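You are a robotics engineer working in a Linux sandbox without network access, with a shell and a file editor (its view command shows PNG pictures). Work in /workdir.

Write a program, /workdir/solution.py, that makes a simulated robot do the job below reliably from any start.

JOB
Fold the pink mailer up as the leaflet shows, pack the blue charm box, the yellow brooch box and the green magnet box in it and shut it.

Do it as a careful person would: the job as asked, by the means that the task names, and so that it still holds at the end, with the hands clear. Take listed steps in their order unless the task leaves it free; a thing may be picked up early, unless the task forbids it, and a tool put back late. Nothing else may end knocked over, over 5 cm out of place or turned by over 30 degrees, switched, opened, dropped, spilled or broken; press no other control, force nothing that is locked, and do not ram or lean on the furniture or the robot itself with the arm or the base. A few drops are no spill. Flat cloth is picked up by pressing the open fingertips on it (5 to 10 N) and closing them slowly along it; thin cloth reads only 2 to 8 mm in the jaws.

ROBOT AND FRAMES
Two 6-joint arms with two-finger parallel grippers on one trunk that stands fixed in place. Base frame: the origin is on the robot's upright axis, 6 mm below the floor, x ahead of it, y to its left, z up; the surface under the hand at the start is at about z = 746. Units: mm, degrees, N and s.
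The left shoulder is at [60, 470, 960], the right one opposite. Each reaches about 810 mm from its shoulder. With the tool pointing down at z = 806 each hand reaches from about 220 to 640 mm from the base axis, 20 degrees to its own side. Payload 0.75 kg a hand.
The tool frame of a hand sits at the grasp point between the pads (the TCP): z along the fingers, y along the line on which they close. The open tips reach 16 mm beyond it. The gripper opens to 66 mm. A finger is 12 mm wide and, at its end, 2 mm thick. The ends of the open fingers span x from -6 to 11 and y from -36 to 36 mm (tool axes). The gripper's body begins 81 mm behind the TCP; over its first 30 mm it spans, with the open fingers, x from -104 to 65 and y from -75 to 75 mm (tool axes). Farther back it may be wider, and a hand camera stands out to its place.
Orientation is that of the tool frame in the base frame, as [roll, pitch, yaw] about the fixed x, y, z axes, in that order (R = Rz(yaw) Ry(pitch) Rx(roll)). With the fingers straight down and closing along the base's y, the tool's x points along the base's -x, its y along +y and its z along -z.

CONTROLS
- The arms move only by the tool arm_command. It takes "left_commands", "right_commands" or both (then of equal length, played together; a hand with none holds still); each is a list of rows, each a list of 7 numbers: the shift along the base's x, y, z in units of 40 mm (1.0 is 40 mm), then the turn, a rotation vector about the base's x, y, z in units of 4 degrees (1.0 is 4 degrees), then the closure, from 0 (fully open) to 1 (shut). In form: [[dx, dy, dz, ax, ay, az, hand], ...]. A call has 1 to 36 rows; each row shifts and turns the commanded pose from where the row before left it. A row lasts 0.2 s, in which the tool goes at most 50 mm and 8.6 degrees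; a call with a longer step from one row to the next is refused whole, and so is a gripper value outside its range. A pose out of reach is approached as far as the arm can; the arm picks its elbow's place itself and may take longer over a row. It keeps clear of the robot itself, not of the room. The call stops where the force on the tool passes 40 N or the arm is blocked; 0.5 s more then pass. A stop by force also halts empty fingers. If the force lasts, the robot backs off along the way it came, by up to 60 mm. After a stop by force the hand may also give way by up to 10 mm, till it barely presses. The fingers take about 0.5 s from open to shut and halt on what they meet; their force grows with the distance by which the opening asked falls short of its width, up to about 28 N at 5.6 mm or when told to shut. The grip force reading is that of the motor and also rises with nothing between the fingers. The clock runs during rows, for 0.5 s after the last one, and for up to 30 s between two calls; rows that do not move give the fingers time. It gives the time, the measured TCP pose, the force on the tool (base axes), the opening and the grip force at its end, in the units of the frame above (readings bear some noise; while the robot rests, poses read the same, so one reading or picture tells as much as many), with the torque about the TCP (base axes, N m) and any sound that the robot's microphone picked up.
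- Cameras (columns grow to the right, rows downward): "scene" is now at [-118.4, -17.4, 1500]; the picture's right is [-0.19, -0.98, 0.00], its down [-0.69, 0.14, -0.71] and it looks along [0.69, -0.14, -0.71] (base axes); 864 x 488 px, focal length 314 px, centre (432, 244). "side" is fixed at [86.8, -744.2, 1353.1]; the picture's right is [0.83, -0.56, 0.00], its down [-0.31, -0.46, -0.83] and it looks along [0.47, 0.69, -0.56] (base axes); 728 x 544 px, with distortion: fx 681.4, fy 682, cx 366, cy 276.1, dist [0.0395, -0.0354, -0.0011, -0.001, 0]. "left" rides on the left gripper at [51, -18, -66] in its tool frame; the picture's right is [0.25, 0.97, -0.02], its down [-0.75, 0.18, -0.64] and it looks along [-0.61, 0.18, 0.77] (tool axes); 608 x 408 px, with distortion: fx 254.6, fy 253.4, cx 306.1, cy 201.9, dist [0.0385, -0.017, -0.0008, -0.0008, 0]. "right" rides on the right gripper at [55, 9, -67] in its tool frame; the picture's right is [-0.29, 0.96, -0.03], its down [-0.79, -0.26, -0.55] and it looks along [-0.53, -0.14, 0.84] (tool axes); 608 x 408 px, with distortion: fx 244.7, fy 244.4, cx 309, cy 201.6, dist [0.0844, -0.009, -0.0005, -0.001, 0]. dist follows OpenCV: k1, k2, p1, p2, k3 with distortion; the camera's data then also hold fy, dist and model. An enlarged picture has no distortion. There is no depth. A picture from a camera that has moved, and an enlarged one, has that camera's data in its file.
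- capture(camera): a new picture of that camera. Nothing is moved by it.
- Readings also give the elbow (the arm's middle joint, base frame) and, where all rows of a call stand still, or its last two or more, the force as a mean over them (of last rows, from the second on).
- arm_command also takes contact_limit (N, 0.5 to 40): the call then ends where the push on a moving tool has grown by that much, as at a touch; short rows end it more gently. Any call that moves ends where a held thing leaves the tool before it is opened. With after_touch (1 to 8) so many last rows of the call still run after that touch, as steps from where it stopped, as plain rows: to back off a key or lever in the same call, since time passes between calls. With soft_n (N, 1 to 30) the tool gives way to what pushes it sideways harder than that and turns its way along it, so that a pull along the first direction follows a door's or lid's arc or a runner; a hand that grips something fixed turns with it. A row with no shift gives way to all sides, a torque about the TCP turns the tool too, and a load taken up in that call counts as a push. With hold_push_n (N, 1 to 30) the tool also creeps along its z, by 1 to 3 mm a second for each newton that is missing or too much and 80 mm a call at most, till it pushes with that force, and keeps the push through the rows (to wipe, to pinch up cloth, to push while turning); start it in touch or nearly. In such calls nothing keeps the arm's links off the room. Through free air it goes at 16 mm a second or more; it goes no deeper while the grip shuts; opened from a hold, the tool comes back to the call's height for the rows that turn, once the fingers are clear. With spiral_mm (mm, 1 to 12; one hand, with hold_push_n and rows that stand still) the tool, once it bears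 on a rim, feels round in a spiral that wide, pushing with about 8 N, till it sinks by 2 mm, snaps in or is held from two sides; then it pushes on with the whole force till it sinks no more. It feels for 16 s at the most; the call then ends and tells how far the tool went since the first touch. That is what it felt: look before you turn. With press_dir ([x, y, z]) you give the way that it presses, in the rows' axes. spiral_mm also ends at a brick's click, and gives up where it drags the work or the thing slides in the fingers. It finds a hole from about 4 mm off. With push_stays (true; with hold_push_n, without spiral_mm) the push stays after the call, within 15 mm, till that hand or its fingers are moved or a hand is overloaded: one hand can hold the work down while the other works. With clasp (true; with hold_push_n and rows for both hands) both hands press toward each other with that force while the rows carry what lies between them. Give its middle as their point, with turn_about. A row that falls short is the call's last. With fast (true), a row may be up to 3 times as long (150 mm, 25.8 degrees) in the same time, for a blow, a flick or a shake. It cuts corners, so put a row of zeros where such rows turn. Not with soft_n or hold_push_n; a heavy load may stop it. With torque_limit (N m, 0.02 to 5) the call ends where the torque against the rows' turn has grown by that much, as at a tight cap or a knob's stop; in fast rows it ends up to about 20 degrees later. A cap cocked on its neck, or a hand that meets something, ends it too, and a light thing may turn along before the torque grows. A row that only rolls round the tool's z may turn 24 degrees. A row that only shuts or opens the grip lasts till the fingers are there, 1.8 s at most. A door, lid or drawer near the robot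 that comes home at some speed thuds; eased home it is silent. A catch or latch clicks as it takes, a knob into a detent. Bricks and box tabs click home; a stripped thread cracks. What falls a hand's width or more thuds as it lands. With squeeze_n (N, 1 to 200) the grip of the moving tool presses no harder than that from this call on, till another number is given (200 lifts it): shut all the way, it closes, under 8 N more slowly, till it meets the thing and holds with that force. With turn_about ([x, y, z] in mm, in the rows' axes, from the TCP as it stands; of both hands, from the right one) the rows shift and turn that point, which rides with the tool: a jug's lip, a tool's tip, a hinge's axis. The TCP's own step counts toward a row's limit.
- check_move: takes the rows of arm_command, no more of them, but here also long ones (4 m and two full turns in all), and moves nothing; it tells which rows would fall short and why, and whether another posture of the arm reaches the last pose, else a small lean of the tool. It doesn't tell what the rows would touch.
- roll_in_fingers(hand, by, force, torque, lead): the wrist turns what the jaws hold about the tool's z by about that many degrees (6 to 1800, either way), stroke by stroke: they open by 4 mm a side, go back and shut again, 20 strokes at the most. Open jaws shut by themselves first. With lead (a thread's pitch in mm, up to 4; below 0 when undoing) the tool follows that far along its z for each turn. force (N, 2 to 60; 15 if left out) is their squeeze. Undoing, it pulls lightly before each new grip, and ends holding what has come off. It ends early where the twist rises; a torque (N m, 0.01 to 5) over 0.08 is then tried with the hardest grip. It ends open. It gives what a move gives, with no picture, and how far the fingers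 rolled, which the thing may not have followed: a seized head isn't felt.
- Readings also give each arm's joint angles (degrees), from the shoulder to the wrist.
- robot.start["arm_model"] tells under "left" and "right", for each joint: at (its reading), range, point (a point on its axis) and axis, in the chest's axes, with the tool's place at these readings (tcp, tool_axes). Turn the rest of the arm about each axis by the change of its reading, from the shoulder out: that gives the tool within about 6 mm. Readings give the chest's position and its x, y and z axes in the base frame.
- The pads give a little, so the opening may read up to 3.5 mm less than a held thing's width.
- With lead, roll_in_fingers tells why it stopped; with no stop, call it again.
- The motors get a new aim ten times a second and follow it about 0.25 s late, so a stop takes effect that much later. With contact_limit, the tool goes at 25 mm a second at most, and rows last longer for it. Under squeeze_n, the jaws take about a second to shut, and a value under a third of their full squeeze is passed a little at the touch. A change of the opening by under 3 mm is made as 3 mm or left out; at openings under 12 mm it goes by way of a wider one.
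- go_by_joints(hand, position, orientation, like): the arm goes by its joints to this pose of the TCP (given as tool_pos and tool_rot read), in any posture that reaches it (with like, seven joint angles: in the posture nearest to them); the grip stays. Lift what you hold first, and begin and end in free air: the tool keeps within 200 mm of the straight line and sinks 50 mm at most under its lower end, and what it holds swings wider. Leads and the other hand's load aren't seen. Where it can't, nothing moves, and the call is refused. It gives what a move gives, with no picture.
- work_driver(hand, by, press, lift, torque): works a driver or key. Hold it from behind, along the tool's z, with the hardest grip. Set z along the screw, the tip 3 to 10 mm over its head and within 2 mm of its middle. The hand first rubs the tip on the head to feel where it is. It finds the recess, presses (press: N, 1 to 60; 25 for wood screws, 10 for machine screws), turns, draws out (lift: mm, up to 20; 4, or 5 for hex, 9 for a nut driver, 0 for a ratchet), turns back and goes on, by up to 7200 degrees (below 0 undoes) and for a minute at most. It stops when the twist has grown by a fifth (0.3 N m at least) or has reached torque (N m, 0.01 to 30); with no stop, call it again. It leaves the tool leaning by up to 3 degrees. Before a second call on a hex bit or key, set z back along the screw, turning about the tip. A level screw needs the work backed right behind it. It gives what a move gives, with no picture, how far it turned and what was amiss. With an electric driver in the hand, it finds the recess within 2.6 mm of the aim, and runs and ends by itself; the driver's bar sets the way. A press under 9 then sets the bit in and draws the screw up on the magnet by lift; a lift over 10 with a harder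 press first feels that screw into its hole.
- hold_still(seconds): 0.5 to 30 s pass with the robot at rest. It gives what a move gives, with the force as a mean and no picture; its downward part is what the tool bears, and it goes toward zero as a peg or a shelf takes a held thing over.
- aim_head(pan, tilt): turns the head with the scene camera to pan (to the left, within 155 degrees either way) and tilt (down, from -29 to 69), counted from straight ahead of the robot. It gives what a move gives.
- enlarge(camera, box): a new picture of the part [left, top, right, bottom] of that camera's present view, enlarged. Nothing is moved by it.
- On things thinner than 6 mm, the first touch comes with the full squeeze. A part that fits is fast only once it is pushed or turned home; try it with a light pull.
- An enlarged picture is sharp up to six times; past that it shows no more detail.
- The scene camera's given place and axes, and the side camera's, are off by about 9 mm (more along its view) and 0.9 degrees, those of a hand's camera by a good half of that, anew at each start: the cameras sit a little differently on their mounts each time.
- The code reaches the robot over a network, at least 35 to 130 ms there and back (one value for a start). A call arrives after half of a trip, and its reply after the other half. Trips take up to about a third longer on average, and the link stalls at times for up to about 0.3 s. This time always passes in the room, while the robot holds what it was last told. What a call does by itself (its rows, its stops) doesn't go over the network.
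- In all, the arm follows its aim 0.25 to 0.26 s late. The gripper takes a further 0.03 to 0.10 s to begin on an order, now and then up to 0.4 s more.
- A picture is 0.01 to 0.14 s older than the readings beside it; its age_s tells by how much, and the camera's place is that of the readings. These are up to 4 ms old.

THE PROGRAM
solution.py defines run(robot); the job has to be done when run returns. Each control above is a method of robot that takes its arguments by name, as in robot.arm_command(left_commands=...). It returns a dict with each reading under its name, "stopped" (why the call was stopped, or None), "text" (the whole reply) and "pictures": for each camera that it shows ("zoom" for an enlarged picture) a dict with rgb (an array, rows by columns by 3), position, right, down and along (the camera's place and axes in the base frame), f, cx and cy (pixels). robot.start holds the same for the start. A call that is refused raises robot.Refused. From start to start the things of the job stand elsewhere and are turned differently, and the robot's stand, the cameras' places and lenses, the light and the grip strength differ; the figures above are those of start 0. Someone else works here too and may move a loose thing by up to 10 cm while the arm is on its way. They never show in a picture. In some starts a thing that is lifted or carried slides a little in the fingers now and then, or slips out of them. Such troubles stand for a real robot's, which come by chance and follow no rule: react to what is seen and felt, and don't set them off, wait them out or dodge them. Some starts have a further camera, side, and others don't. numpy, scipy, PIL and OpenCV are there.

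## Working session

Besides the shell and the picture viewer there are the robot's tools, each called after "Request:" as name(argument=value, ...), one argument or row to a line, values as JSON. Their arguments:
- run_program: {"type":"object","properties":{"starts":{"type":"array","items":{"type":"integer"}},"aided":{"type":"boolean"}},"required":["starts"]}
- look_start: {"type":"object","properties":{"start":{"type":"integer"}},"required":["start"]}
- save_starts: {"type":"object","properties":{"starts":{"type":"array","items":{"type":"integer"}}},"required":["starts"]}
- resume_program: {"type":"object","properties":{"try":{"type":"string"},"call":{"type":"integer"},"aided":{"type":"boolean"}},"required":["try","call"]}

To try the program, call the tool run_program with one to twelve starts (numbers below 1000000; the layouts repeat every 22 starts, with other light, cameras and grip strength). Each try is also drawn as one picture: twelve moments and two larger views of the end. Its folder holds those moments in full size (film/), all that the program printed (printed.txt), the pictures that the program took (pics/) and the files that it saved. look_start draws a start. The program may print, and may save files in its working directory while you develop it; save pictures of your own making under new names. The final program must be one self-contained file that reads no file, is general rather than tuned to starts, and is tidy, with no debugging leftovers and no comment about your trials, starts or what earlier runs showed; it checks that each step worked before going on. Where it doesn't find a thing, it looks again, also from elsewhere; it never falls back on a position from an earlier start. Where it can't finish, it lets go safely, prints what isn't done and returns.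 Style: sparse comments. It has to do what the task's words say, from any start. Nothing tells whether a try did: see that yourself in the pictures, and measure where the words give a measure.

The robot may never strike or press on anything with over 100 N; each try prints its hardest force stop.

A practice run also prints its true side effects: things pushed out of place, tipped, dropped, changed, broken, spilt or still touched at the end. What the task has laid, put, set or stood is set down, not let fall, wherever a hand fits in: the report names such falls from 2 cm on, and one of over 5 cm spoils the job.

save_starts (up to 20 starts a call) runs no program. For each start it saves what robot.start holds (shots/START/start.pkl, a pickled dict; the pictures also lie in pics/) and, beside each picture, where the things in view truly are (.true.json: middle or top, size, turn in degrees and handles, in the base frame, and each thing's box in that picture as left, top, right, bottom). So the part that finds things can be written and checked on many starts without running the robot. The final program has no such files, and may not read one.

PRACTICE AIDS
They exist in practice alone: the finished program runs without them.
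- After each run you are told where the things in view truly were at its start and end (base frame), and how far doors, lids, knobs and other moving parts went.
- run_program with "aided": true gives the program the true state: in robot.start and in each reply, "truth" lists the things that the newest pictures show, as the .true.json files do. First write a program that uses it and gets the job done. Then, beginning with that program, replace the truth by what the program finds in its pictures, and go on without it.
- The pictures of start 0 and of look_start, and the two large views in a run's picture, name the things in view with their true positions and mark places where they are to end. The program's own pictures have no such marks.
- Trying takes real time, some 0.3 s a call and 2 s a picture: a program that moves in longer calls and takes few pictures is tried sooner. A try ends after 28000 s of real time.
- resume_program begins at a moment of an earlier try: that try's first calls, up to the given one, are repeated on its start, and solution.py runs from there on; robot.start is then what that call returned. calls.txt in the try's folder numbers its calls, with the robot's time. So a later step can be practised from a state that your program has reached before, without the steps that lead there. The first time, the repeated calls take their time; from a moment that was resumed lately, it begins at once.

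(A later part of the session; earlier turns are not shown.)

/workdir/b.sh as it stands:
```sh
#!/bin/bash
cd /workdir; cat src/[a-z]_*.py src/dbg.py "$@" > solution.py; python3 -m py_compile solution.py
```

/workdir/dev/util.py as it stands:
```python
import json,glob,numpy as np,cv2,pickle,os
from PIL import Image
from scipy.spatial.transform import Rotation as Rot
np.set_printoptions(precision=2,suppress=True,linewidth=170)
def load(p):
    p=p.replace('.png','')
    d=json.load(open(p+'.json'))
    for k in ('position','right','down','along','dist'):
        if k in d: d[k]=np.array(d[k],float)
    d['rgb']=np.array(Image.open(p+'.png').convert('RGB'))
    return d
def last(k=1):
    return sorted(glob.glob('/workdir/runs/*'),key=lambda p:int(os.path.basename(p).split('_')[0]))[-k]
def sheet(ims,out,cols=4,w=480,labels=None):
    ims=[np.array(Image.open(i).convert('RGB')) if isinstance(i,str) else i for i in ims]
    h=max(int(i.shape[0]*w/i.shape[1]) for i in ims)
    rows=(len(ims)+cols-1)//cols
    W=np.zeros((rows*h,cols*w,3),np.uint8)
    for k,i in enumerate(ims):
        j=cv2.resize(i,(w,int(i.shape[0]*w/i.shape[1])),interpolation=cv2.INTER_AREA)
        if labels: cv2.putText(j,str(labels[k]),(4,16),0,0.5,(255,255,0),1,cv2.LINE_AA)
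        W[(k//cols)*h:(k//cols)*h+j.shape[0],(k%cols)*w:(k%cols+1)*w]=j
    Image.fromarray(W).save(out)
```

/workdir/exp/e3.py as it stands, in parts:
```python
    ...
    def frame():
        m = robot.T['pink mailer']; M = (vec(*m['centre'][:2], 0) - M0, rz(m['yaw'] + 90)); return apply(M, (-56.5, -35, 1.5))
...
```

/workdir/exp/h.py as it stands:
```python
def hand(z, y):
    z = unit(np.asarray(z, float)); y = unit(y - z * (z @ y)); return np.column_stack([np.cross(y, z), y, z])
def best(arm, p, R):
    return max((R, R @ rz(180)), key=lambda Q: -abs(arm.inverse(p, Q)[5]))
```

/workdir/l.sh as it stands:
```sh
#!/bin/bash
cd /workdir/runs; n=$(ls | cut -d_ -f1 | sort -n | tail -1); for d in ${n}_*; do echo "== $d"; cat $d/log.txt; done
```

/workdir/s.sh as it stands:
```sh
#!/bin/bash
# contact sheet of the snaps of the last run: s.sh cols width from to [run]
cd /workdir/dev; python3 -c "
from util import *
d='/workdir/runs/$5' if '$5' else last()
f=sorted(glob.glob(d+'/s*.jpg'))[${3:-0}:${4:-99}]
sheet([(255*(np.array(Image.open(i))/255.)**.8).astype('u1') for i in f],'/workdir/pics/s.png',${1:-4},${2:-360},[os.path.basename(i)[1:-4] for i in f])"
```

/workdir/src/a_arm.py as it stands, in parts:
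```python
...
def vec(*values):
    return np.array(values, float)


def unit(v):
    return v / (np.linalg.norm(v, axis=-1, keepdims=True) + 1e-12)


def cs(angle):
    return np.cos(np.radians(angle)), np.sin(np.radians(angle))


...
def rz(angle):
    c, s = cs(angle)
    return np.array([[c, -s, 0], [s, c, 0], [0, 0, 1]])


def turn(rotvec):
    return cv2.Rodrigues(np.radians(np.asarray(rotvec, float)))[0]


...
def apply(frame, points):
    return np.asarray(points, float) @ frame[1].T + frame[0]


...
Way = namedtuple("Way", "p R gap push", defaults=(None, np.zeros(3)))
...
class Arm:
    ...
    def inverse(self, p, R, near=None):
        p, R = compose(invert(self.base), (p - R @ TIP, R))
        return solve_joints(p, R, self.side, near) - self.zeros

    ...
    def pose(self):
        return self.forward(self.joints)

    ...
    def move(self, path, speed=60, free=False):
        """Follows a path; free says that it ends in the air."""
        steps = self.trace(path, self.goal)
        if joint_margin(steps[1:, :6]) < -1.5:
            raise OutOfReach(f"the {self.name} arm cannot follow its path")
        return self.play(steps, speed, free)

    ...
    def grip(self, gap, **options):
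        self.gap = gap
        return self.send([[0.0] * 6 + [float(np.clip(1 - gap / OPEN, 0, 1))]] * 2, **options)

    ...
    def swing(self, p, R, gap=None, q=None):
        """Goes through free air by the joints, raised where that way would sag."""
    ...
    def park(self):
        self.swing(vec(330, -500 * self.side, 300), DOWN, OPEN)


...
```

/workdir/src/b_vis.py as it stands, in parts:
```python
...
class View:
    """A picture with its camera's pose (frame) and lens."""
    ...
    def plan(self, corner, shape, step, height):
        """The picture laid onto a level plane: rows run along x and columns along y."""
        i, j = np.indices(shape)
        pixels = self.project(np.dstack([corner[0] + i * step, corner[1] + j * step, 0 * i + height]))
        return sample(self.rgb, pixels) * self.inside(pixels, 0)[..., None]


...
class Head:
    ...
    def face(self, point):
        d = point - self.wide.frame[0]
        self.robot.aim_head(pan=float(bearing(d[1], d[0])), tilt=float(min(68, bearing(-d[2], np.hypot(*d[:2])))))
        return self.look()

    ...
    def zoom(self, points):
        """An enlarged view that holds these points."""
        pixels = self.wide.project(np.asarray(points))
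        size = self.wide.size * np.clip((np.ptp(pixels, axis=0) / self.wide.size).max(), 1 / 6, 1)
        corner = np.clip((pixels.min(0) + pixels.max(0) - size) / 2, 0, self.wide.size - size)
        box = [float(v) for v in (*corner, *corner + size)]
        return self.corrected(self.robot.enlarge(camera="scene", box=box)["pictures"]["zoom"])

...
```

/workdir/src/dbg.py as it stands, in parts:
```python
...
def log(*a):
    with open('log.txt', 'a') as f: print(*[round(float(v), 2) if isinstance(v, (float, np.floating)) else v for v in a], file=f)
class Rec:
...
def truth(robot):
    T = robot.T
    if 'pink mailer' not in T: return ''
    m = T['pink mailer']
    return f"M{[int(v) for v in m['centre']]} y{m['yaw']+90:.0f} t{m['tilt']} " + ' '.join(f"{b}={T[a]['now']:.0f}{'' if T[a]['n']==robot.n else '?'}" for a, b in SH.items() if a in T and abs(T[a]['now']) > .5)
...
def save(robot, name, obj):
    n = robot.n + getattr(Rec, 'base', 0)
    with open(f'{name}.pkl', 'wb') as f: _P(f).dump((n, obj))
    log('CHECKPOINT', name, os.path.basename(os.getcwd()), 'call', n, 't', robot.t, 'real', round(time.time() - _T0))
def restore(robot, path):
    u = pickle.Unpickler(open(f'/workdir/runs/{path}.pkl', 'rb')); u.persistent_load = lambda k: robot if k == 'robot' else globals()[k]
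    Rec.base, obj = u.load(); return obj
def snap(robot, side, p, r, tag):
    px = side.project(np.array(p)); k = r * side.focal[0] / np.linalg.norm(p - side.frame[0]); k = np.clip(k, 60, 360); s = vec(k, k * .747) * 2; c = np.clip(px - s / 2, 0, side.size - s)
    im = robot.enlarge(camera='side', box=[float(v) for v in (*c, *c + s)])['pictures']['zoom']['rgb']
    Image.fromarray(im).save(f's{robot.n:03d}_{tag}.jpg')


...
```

```bash
cd /workdir && ./l.sh | cut -c1-260 | sed 's/  */ /g'; ./s.sh 4 360
```

```text
== 021_start0
above [-69.5 5. ] [-3.1 13.2] 65.9 0.1 [-1.6, -0.2, 3.5] M[407, -212, 747] y3 t0 
slid [-61.1 -1. ] [5.3 6.8] 65.9 0.0 [-8.2, -4.5, 5.3] M[409, -212, 747] y3 t0 
down [-61.1 -1.5] [5.2 1.4] 65.3 0.1 [6.2, 4.3, 14.8] M[412, -212, 747] y3 t0 
grip [-60.7 -1.5] [4.6 1.4] 64.3 8.1 [4.1, 4.0, 18.4] M[411, -212, 747] y3 t0 
a32 [-49.6 35.3] [4.1 2. ] 62.2 7.8 [-13.5, -8.5, 21.0] M[411, -212, 747] y3 t0 F=35
open [-50.1 35.7] [4.2 2. ] 63.0 0.2 [-11.3, -6.5, 23.8] M[411, -212, 747] y3 t0 F=13
away [-33.1 63.9] [23.8 28.7] 65.9 0.1 [-2.6, -2.6, -5.1] M[415, -210, 747] y3 t0 F=13
slid [-65.7 -1.2] [0.8 5.9] 65.9 0.0 [-13.4, -6.3, 8.9] M[415, -210, 747] y3 t0 F=13
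down [-62.3 -1.5] [4.4 1.4] 65.7 0.0 [3.4, 4.1, 18.5] M[415, -210, 747] y3 t0 F=13
grip [-59.3 -1.2] [2.5 1.7] 60.9 5.3 [2.9, 3.4, 19.1] M[413, -211, 747] y3 t0 F=13
a52 [-33.4 48.7] [3.4 2.5] 58.0 0.0 [-15.6, -8.9, 20.5] M[413, -210, 747] y3 t0 F=68
open [-35.2 52. ] [3.8 2.2] 62.2 0.0 [-15.7, -7.8, 22.5] M[413, -210, 747] y3 t0 F=33
away [-11.1 74.3] [30.2 21.6] 65.9 0.0 [-13.2, -6.4, 2.5] M[440, -209, 764] y3 t3 F=33 B=-1
set [-59.1 16.2] [-18.6 16. ] 39.5 0.0 [-1.2, -1.0, 3.5] M[439, -207, 747] y4 t0 F=27 Lbe=1
gripped [-2.3 48.1] [ 7.1 48.1] 8.4 10.7 [-9.5, -5.7, 2.2] M[470, -208, 750] y3 t3 F=57 B=2 Lbe=1
CHECKPOINT gripped 021_start0 call 69 t 165.3 real 71
rel1 [-46.6 81.2] [19.9 81.5] 65.5 0.0 [-1.4, -0.8, -6.5] M[471, -208, 747] y3 t0 F=33 Lbe=1
set [-56.5 7.8] [-2.8 7.8] 52.7 0.2 [0.2, -1.1, 1.7] M[471, -208, 747] y3 t0 F=33 Lbe=1
gripped [-0.8 39.9] [ 2.3 39.9] 2.1 28.3 [-10.2, -5.6, 2.1] M[473, -205, 755] y3 t6 F=82 B=5 Lbe=1
rel2 [-47.8 81.3] [18.9 81.4] 65.7 0.1 [-1.9, -1.3, -5.0] M[485, -205, 747] y3 t0 F=43 Lbe=1
set [-49.9 18.6] [-7.7 18.8] 41.2 0.1 [2.7, 1.5, 3.7] M[485, -205, 747] y3 t0 F=43 Lbe=1
gripped [-0.7 39.5] [ 3.4 39.5] 3.1 10.6 [-10.5, -4.5, 1.8] M[492, -205, 750] y3 t2 F=81 B=2 Lbe=1
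rel3 [-47.3 82.8] [19.6 82.9] 65.9 0.0 [-2.8, -0.1, -5.9] M[502, -205, 747] y3 t0 F=45 Lbe=1
set [-48.1 19.7] [-8.2 19.9] 38.9 0.2 [2.0, 2.1, 4.4] M[502, -205, 747] y3 t0 F=45 Lbe=1
gripped [ 0.5 40.2] [ 3.8 40.2] 2.3 13.6 [-11.8, -5.7, 2.5] M[506, -203, 750] y3 t3 F=85 B=3 Lbe=1
rel4 after 20 s [-46.5 82.2] [19.6 82.3] 65.1 0.0 [-2.0, -1.3, -7.0] M[516, -203, 747] y3 t0 F=49 Lbe=1
set [-44.7 24.1] [-9.1 24.1] 34.6 0.0 [1.5, 1.5, 3.2] M[516, -203, 747] y3 t0 F=49 Lbe=1
gripped [ 1.3 39.8] [ 4.2 39.8] 1.9 28.6 [-11.5, -6.1, 2.4] M[520, -203, 751] y3 t3 F=86 B=3 Lbe=1
```

```bash
cd /workdir/runs && for d in 005_start0 005_start8; do ls -l --time-style=full-iso $d $d/pics | awk '{print $7,$9}' | sort | sed -n '4,6p;$p'; echo; done; nproc; free -g; python3 -c "
import os
for b in ('osmesa','egl'):
    os.system(f'MUJOCO_GL={b} python3 -c \"import mujoco;m=mujoco.MjModel.from_xml_string(\\\"<mujoco/>\\\");mujoco.Renderer(m);print(1)\" 2>&1 | tail -1')"
```

```text
 
 
00:00:00.000000000 000_left.json
12:28:16.134275899 film

 
 
00:00:00.000000000 000_left.json
12:28:31.934276566 film

2
               total        used        free      shared  buff/cache   available
Mem:               3           0           3           0           0           3
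Swap:              0           0           0
sh: line 1: mujoco/: No such file or directory
sh: line 1: mujoco/: No such file or directory
```

```bash
cd /workdir && cat > /tmp/r.py <<'EOF'
import mujoco
m=mujoco.MjModel.from_xml_string("<mujoco/>");mujoco.Renderer(m);print("ok")
EOF
for b in osmesa egl; do MUJOCO_GL=$b python3 /tmp/r.py 2>&1 | tail -1; done
cat > exp/e7.py <<'EOF'
def run(robot):
    robot = Rec(robot)
    L, R, head, M, side = restore(robot, '009_start0/cal')
    out = []
    for A, p in ((R, vec(350, -100, 250)), (L, vec(380, 60, 250))):
        head.face(p + vec(0, -90 * A.side, 0))
        c = p + vec(0, -90 * A.side, 0); d = unit(c - head.wide.frame[0]); z = unit(np.cross(Z, d)) * A.side
        for roll, gap in ((0, 66), (90, 66)) + (((0, 0),) if A is R else ()):
            Q = hand(z, np.cross(z, -d)) @ rz(roll * A.side)
            q = A.inverse(p, Q); log(q)
            A.swing(p, Q, gap); A.grip(gap)
            v = head.zoom([c + s * 170 * z + t * 125 * np.cross(d, z) for s in (-1, 1) for t in (-1, 1)])
            out.append((v.rgb.astype('u1'), v.frame, v.focal, v.centre, A.pose, gap, roll, A.mount))
        A.park()
    pickle.dump(out, open('g.pkl', 'wb'))
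EOF
./b.sh exp/h.py exp/e7.py
```

```text
AttributeError: 'NoneType' object has no attribute 'glGetError'
AttributeError: 'NoneType' object has no attribute 'eglQueryString'
```

Request:
resume_program(
  try="009_start0",
  call=46,
)

```text
start 0: the program ran to its end; ended at 152 s after 21 calls; force stops 0; side effects: none; picture: runs/022_start0/film.png
truly, at the start (base frame, mm): pink mailer middle [407.0, -212.0, 747.0], turned -87.0 degrees; blue charm box middle [514.0, 93.0, 759.0], turned -51.0 degrees; pink mailer inside top [411.0, -212.0, 749.0], turned -87.0 degrees; yellow brooch box middle [340.0, 71.0, 759.0], turned -22.0 degrees; green magnet box middle [420.0, 90.0, 759.0], turned 131.0 degrees; white order tray middle [423.0, 79.0, 752.0], turned -85.0 degrees; pink mailer left inner wall middle [397.0, -18.0, 747.0], turned to 0.0 degrees (shut 90.0, open 0.0); pink mailer left wall top middle [398.0, -52.0, 747.0], turned to 0.0 degrees (shut 90.0, open 0.0); pink mailer left outer wall middle [400.0, -87.0, 747.0], turned to -0.0 degrees (shut 90.0, open 0.0); pink mailer left front ear middle [314.0, -102.0, 747.0], turned to -0.0 degrees (shut 90.0, open 0.0); pink mailer front wall middle [320.0, -217.0, 747.0], turned to 0.0 degrees (shut 90.0, open 0.0); pink mailer left back ear middle [487.0, -92.0, 747.0], turned to 0.0 degrees (shut 90.0, open 0.0); apple doll arm middle [542.0, 261.0, 767.0], turned -87.0 degrees; pink mailer right front ear middle [327.0, -332.0, 747.0], turned to -0.0 degrees (shut 90.0, open 0.0); pink mailer right outer wall middle [414.0, -337.0, 747.0], turned to -0.0 degrees (shut 90.0, open 0.0); pink mailer back wall middle [495.0, -207.0, 747.0], turned to -0.0 degrees (shut 90.0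, open 0.0)
truly, at the end (base frame, mm): pink mailer middle [407.0, -212.0, 747.0], turned -87.0 degrees; blue charm box middle [514.0, 93.0, 759.0], turned -51.0 degrees; pink mailer inside top [411.0, -212.0, 749.0], turned -87.0 degrees; yellow brooch box middle [340.0, 71.0, 759.0], turned -22.0 degrees; green magnet box middle [420.0, 90.0, 759.0], turned 131.0 degrees; pink mailer right inner wall middle [418.0, -406.0, 747.0], turned to 0.0 degrees (shut 90.0, open 0.0); pink mailer right wall top middle [416.0, -372.0, 747.0], turned to 0.0 degrees (shut 90.0, open 0.0); pink mailer right front ear middle [327.0, -332.0, 747.0], turned to -0.0 degrees (shut 90.0, open 0.0); pink mailer right outer wall middle [414.0, -337.0, 747.0], turned to -0.0 degrees (shut 90.0, open 0.0); round doll plinth middle [585.0, 451.0, 804.0], turned -87.0 degrees; pink mailer right back ear middle [500.0, -322.0, 747.0], turned to 0.0 degrees (shut 90.0, open 0.0); pink doll bodice middle [549.0, 336.0, 771.0], turned -87.0 degrees; white petticoat middle [605.0, 594.0, 761.0], turned -87.0 degrees; pink mailer front wall middle [320.0, -217.0, 747.0], turned to 0.0 degrees (shut 90.0, open 0.0); doll work board middle [618.0, 453.0, 755.0], turned -87.0 degrees; plain doll arm middle [603.0, 347.0, 764.0], turned -87.0 degrees
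truly, parts that move: pink mailer left inner wall turns from 90 (shut) to 0 (open) degrees: 0 at the start, 0 to 0 on the way, 0 at the end; pink mailer left wall top turns from 90 (shut) to 0 (open) degrees: 0 at the start, 0 to 0 on the way, 0 at the end; pink mailer left outer wall turns from 90 (shut) to 0 (open) degrees: -0 at the start, -0 to -0 on the way, -0 at the end; pink mailer left front ear turns from 90 (shut) to 0 (open) degrees: -0 at the start, -0 to -0 on the way, -0 at the end; pink mailer front wall turns from 90 (shut) to 0 (open) degrees: 0 at the start, 0 to 0 on the way, 0 at the end; pink mailer left back ear turns from 90 (shut) to 0 (open) degrees: 0 at the start, 0 to 0 on the way, 0 at the end; pink mailer right front ear turns from 90 (shut) to 0 (open) degrees: -0 at the start, -0 to -0 on the way, -0 at the end; pink mailer right outer wall turns from 90 (shut) to 0 (open) degrees: -0 at the start, -0 to -0 on the way, -0 at the end
```

```bash
cd /workdir && ./l.sh; cat > dev/g.py <<'EOF'
import pickle,glob,numpy as np,cv2
D=pickle.load(open(sorted(glob.glob('/workdir/runs/*/g.pkl'))[-1],'rb')); ims=[]
for rgb,fr,f,c,(p,R),gap,roll,mount in D:
    a,b=np.meshgrid(np.arange(-120,120,.5),np.arange(-230,10,.5)); ax=R[:,0] if roll else R[:,1]
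    P=p+a[...,None]*ax+b[...,None]*R[:,2]; l=(P-fr[0])@fr[1]; px=(l[...,:2]/l[...,2:]*f+c).astype('f4')
    im=cv2.remap((255*(rgb/255)**.55).astype('u1'),px[...,0],px[...,1],1)
    o=im.copy()
    for k in range(-120,121,20): cv2.line(o,(2*k+240,0),(2*k+240,480),(255,255,0)); cv2.putText(im,str(k),(2*k+230,476),0,.33,(255,0,0))
    for k in range(0,231,20): cv2.line(o,(0,460-2*k),(480,460-2*k),(255,255,0)); cv2.putText(im,str(k),(0,458-2*k),0,.33,(255,0,0))
    ims.append(cv2.addWeighted(o,.25,im,.75,0)); print(mount[0])
ims.append(0*ims[0])
cv2.imwrite('/workdir/pics/s.png',np.vstack([np.hstack(ims[:3]),np.hstack(ims[3:6])])[...,::-1])
EOF
python3 dev/g.py
```

```text
== 022_start0
[ 38.3  10.8 135.8 137.2  62.1 -22.9]
[ 39.   10.5 136.3 138.   62.   66.7]
[ 38.3  10.8 135.8 137.2  62.1 -22.9]
[ 34.3  17.  124.2 135.8  61.6 -17.3]
[ 34.9  16.7 124.8 136.4  61.5  72.2]
[ 47.75224976  12.14205129 -87.58415999]
[ 47.75224976  12.14205129 -87.58415999]
[ 47.75224976  12.14205129 -87.58415999]
[ 46.47105569 -14.76374678 -90.88625888]
[ 46.47105569 -14.76374678 -90.88625888]
```

View /workdir/pics/s.png

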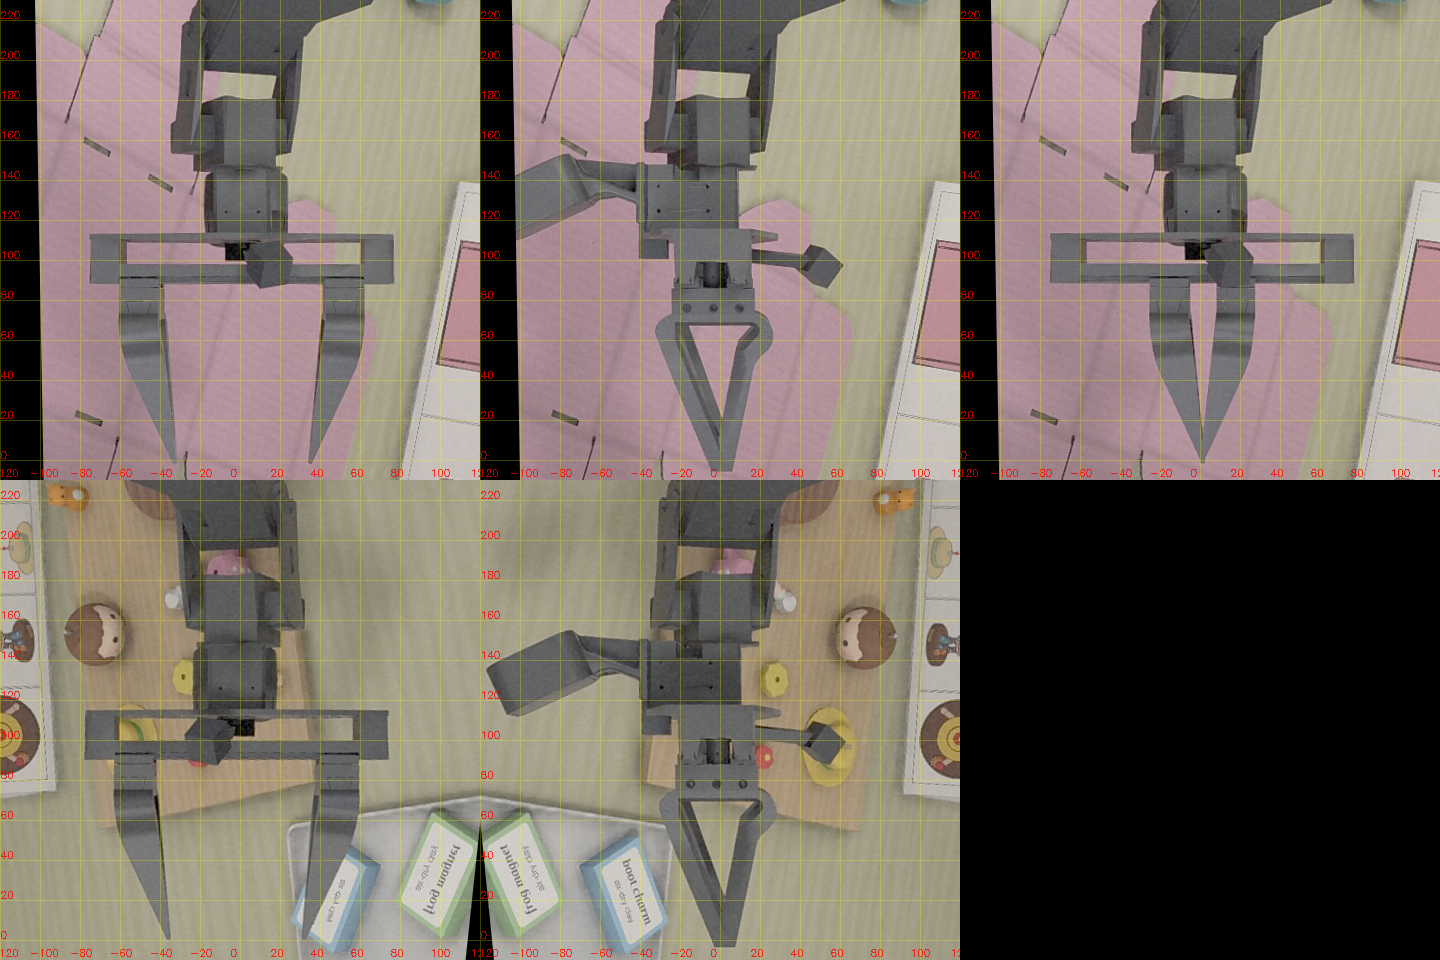

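```bash
cd /workdir && cat > exp/e8.py <<'EOF'
def run(robot):
    robot = Rec(robot)
    L, R, head, M, side = restore(robot, '021_start0/gripped')
    M0 = vec(407, -212, 0) - M[0]
    def frame():
        m = robot.T['pink mailer']; M = (vec(*m['centre'][:2], 0) - M0, rz(m['yaw'] + 90)); return apply(M, (-56.5, -35, 1.5))
    inward = M[1] @ X; e = frame()
    Q0 = best(R, e, hand(-Z, inward)); ax = np.cross(Z, inward)
    def rep(tag, pic=False):
        if pic: snap(robot, side, e + 30 * Z + 30 * inward, 170, tag)
        log(tag, vec((R.pose[0] - e) @ inward, R.pose[0][2] - 1.5), R.width, R.reply['right_finger_force'], R.reply['right_force'], truth(robot))
    def P(x, z, al=0, gap=None, push=0): return Way(e + x * inward + z * Z, turn(ax * al) @ Q0, gap, -push * Z)
    def trap(th, d, extra=0, h=0):
        c, s = cs(th); xo = -63 * c - 1.5 * s + .1 * d; z = 63 * s - 1.5 * c - d; xi = -(z - 1.5 / max(c, 1e-3)) * c / s if c > .01 else 1.5
        return P((xo + xi) / 2, z + h, 0, float(np.clip(xi - xo - 1 + extra, 0, 66)))
    def regrip(d):
        nonlocal e
        e = frame(); th = robot.T['front wall']['now']
        R.move([trap(th, d, 12, 30), trap(th, d, 12)], 50); rep('set')
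        R.move([trap(t, d, -3) for t in np.linspace(th, 90, 12)], 30); R.grip(0); rep('gripped', th < 30)
    def release(tag):
        R.move([P(-15, 48, 0, 66), P(-15, 80, 0, 66)], 30); rep(tag)
    release('rel'); regrip(25)
    e = e - 90 * inward
    def arc(a): c, s = cs(a); return P(-38 * c, 38 * s, a - 90)
    R.move([arc(90)], 60); rep('back')
    for z in (36, 34, 32): R.move([P(0, z)], 20); rep('down')
    R.move([arc(a) for a in range(90, 146, 5)], 60); rep('over', 1)
    R.move([arc(a) for a in range(145, 89, -5)], 60); rep('up'); save(robot, 'g2', (L, R, head, M, side)); release('rel5')
    for top in (155, 176):
        e = frame(); th = robot.T['front wall']['now']
        def edge(a, r, push=0): c, s = cs(a); return Way(e - r * c * inward + r * s * Z, rz(-90) @ Q0, 0, -push * Z)
        R.move([edge(th, 90)], 80);  R.move([edge(th, 68)], 40, True); R.move([edge(th, 63), edge(th, 63, 6)], 20); rep('top', 1)
        R.move([edge(a, 63, 6) for a in np.linspace(th, 110, 8)], 30); rep('top110', 1)
        R.move([edge(a, 60, 1) for a in np.linspace(125, top, 12)], 30); rep(f'top{top}', 1)
        R.move([edge(a, 66) for a in np.linspace(top - 10, 120, 12)] + [edge(115, 90)], 40); rep('rel6')
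    save(robot, 'out', (L, R, head, M, side))
EOF
./b.sh exp/h.py exp/e8.py
```

```text
(no output)
```

Request:
resume_program(
  try="021_start0",
  call=69,
  aided=true,
)

```text
start 0: the program ran to its end; ended at 226 s after 30 calls; force stops 0; side effects: none; picture: runs/023_start0/film.png
truly, at the start (base frame, mm): pink mailer middle [407.0, -212.0, 747.0], turned -87.0 degrees; blue charm box middle [514.0, 93.0, 759.0], turned -51.0 degrees; pink mailer inside top [411.0, -212.0, 749.0], turned -87.0 degrees; yellow brooch box middle [340.0, 71.0, 759.0], turned -22.0 degrees; green magnet box middle [420.0, 90.0, 759.0], turned 131.0 degrees; white order tray middle [423.0, 79.0, 752.0], turned -85.0 degrees; pink mailer left inner wall middle [397.0, -18.0, 747.0], turned to 0.0 degrees (shut 90.0, open 0.0); pink mailer left wall top middle [398.0, -52.0, 747.0], turned to 0.0 degrees (shut 90.0, open 0.0); pink mailer left outer wall middle [400.0, -87.0, 747.0], turned to -0.0 degrees (shut 90.0, open 0.0); pink mailer left front ear middle [314.0, -102.0, 747.0], turned to -0.0 degrees (shut 90.0, open 0.0); pink mailer front wall middle [320.0, -217.0, 747.0], turned to 0.0 degrees (shut 90.0, open 0.0); pink mailer left back ear middle [487.0, -92.0, 747.0], turned to 0.0 degrees (shut 90.0, open 0.0); apple doll arm middle [542.0, 261.0, 767.0], turned -87.0 degrees; pink mailer right front ear middle [327.0, -332.0, 747.0], turned to -0.0 degrees (shut 90.0, open 0.0); pink mailer right outer wall middle [414.0, -337.0, 747.0], turned to -0.0 degrees (shut 90.0, open 0.0); pink mailer back wall middle [495.0, -207.0, 747.0], turned to -0.0 degrees (shut 90.0, open 0.0)
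truly, at the end (base frame, mm): pink mailer middle [404.0, -213.0, 747.0], turned -83.0 degrees; blue charm box middle [514.0, 94.0, 759.0], turned -52.0 degrees; pink mailer inside top [408.0, -212.0, 749.0], turned -83.0 degrees; yellow brooch box middle [340.0, 74.0, 759.0], turned -23.0 degrees; green magnet box middle [421.0, 92.0, 759.0], turned 130.0 degrees; pink mailer front wall middle [329.0, -221.0, 773.0], turned to 54.1 degrees (shut 90.0, open 0.0); pink mailer right front ear middle [343.0, -335.0, 771.0], turned to -1.4 degrees (shut 90.0, open 0.0); pink mailer right outer wall middle [418.0, -337.0, 747.0], turned to 0.0 degrees (shut 90.0, open 0.0); pink mailer back wall middle [491.0, -202.0, 747.0], turned to -0.0 degrees (shut 90.0, open 0.0); pink mailer right wall top middle [422.0, -371.0, 747.0], turned to 0.1 degrees (shut 90.0, open 0.0); pink mailer right back ear middle [503.0, -317.0, 747.0], turned to 0.2 degrees (shut 90.0, open 0.0); pink mailer left front ear middle [316.0, -107.0, 771.0], turned to -1.4 degrees (shut 90.0, open 0.0); pink mailer right inner wall middle [426.0, -405.0, 747.0], turned to 0.2 degrees (shut 90.0, open 0.0); pink mailer left outer wall middle [389.0, -88.0, 747.0], turned to 0.0 degrees (shut 90.0, open 0.0); pink mailer left back ear middle [477.0, -88.0, 748.0], turned to 0.6 degrees (shut 90.0, open 0.0); pink mailer left wall top middle [385.0, -54.0, 747.0], turned to 0.1 degrees (shut 90.0, open 0.0)
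truly, parts that move: pink mailer left inner wall turns from 90 (shut) to 0 (open) degrees: 0 at the start, 0 to 0 on the way, 0 at the end; pink mailer left wall top turns from 90 (shut) to 0 (open) degrees: 0 at the start, 0 to 0.1 on the way, 0.1 at the end; pink mailer left outer wall turns from 90 (shut) to 0 (open) degrees: -0 at the start, -0 to 0.2 on the way, 0 at the end; pink mailer left front ear turns from 90 (shut) to 0 (open) degrees: -0 at the start, -1.4 to -0 on the way, -1.4 at the end; pink mailer front wall turns from 90 (shut) to 0 (open) degrees: 0 at the start, 0 to 135.5 on the way, 54.1 at the end; pink mailer left back ear turns from 90 (shut) to 0 (open) degrees: 0 at the start, 0 to 0.6 on the way, 0.6 at the end; pink mailer right front ear turns from 90 (shut) to 0 (open) degrees: -0 at the start, -1.4 to -0 on the way, -1.4 at the end; pink mailer right outer wall turns from 90 (shut) to 0 (open) degrees: -0 at the start, -0 to 0.1 on the way, 0 at the end
```

```bash
cd /workdir && ./l.sh | cut -c1-260 | sed 's/  */ /g'; ./s.sh 4 360
```

```text
== 023_start0
rel [-12.9 80.9] 65.9 0.1 [-2.2, -1.4, -6.5] M[474, -208, 747] y3 t0 F=33 Lbe=1
set [-31.1 8.4] 53.1 0.2 [3.7, 1.4, 4.2] M[474, -208, 747] y3 t0 F=33 Lbe=1
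gripped [ 0.7 40. ] 3.6 6.6 [-10.9, -6.2, 2.7] M[479, -207, 753] y3 t5 F=78 B=4 Lbe=1
back [ 1.9 40.2] 3.8 6.9 [9.3, 6.0, -4.0] M[391, -212, 753] y3 t5 F=77 B=4 Lbe=1
down [ 1.4 37.3] 3.8 7.5 [0.9, 0.2, 3.2] M[390, -212, 751] y3 t4 F=78 B=4 Lbe=1
down [ 1. 35.8] 3.8 6.9 [0.7, 1.2, 4.6] M[390, -212, 751] y3 t3 F=79 B=3 Lbe=1
down [ 1.4 33.7] 3.8 6.8 [2.5, 1.3, 4.4] M[390, -212, 750] y3 t2 F=80 B=2 Lbe=1
over [33.5 24.2] 3.6 6.3 [-13.9, -6.8, 5.6] M[397, -212, 749] y3 t2 F=136 B=2 Lfe=-1 Lbe=1 Rfe=-1
up [ 1.2 38.8] 2.7 4.2 [6.8, 5.7, -4.5] M[387, -213, 753] y3 t4 F=85 B=2 Lfe=-1 Lbe=1 Rfe=-1
CHECKPOINT g2 023_start0 call 80 t 189.4 real 104
rel5 [-13.8 80.9] 65.9 0.1 [-0.7, -1.0, -6.2] M[393, -213, 747] y3 t0 F=70 Lfe=-1 Lbe=1 Rfe=-1
top [-24.9 55.8] 0.0 21.9 [0.8, 2.5, 6.5] M[397, -213, 747] y5 t0 F=61 Lfe=-1 Lbe=1 Rfe=-1
top110 [17.1 54.4] 0.0 21.9 [-8.4, -6.0, 1.4] M[398, -213, 747] y5 t0 F=59 Lfe=-1 Lbe=1 Rfe=-1
top155 [53.6 24.8] 0.0 21.6 [-8.8, -4.9, 2.5] M[398, -213, 747] y5 t0 F=59 Lfe=-1 Lbe=1 Rfe=-1
rel6 [37.3 82.1] 0.0 21.6 [-2.3, -0.5, -6.5] M[398, -213, 747] y5 t0 F=59 Lfe=-1 Lbe=1 Rfe=-1
top [-34.4 50.1] 0.0 21.6 [1.8, 1.7, 6.2] M[403, -212, 747] y6 t0 F=51 Lfe=-1 Lbe=1 Rfe=-1
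top110 [17.9 53.1] 0.0 21.4 [-9.2, -5.8, 1.6] M[404, -213, 747] y7 t0 F=54 Lfe=-1 Lbe=1 Rfe=-1
top176 [60. 4.] 0.0 22.0 [-7.8, -4.4, 3.1] M[404, -213, 747] y7 t0 F=54 Lfe=-1 Lbe=1 Rfe=-1
rel6 [38.6 82.4] 0.0 21.2 [-1.6, -1.8, -7.2] M[404, -213, 747] y7 t0 F=54 Lfe=-1 Lbe=1 Rfe=-1
CHECKPOINT out 023_start0 call 99 t 225.6 real 135
```

```bash
cd /workdir && cat dev/util.py && cat > dev/plan22.py <<'EOF'
import pickle,glob
exec(open('/workdir/src/a_arm.py').read()+open('/workdir/src/b_vis.py').read())
ims=[]
for s in range(22):
    st=pickle.load(open(f'/workdir/shots/{s}/start.pkl','rb')); v=View(st['pictures']['scene'])
    im=v.plan((100,-800),(200,290),4.5,0); im=np.ascontiguousarray((255*(im/255)**.7).astype('u1')[::-1,::-1])
    P=lambda x,y:(int(289-(y+800)/4.5),int(199-(x-100)/4.5))
    cv2.circle(im,P(60,470),int(735/4.5),(255,255,255)); cv2.circle(im,P(60,-470),int(570/4.5),(255,255,0)); cv2.line(im,P(172,500),P(172,-800),(255,0,0))
    cv2.putText(im,str(s),(3,14),0,.5,(255,255,0)); ims.append(im)
ims+=[0*ims[0]]*3
cv2.imwrite('/workdir/pics/s.png',np.vstack([np.hstack(ims[i:i+5]) for i in range(0,25,5)])[...,::-1])
EOF
python3 dev/plan22.py
```

```text
import json,glob,numpy as np,cv2,pickle,os
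from PIL import Image
from scipy.spatial.transform import Rotation as Rot
np.set_printoptions(precision=2,suppress=True,linewidth=170)
def load(p):
    p=p.replace('.png','')
    d=json.load(open(p+'.json'))
    for k in ('position','right','down','along','dist'):
        if k in d: d[k]=np.array(d[k],float)
    d['rgb']=np.array(Image.open(p+'.png').convert('RGB'))
    return d
def last(k=1):
    return sorted(glob.glob('/workdir/runs/*'),key=lambda p:int(os.path.basename(p).split('_')[0]))[-k]
def sheet(ims,out,cols=4,w=480,labels=None):
    ims=[np.array(Image.open(i).convert('RGB')) if isinstance(i,str) else i for i in ims]
    h=max(int(i.shape[0]*w/i.shape[1]) for i in ims)
    rows=(len(ims)+cols-1)//cols
    W=np.zeros((rows*h,cols*w,3),np.uint8)
    for k,i in enumerate(ims):
        j=cv2.resize(i,(w,int(i.shape[0]*w/i.shape[1])),interpolation=cv2.INTER_AREA)
        if labels: cv2.putText(j,str(labels[k]),(4,16),0,0.5,(255,255,0),1,cv2.LINE_AA)
        W[(k//cols)*h:(k//cols)*h+j.shape[0],(k%cols)*w:(k%cols+1)*w]=j
    Image.fromarray(W).save(out)
```

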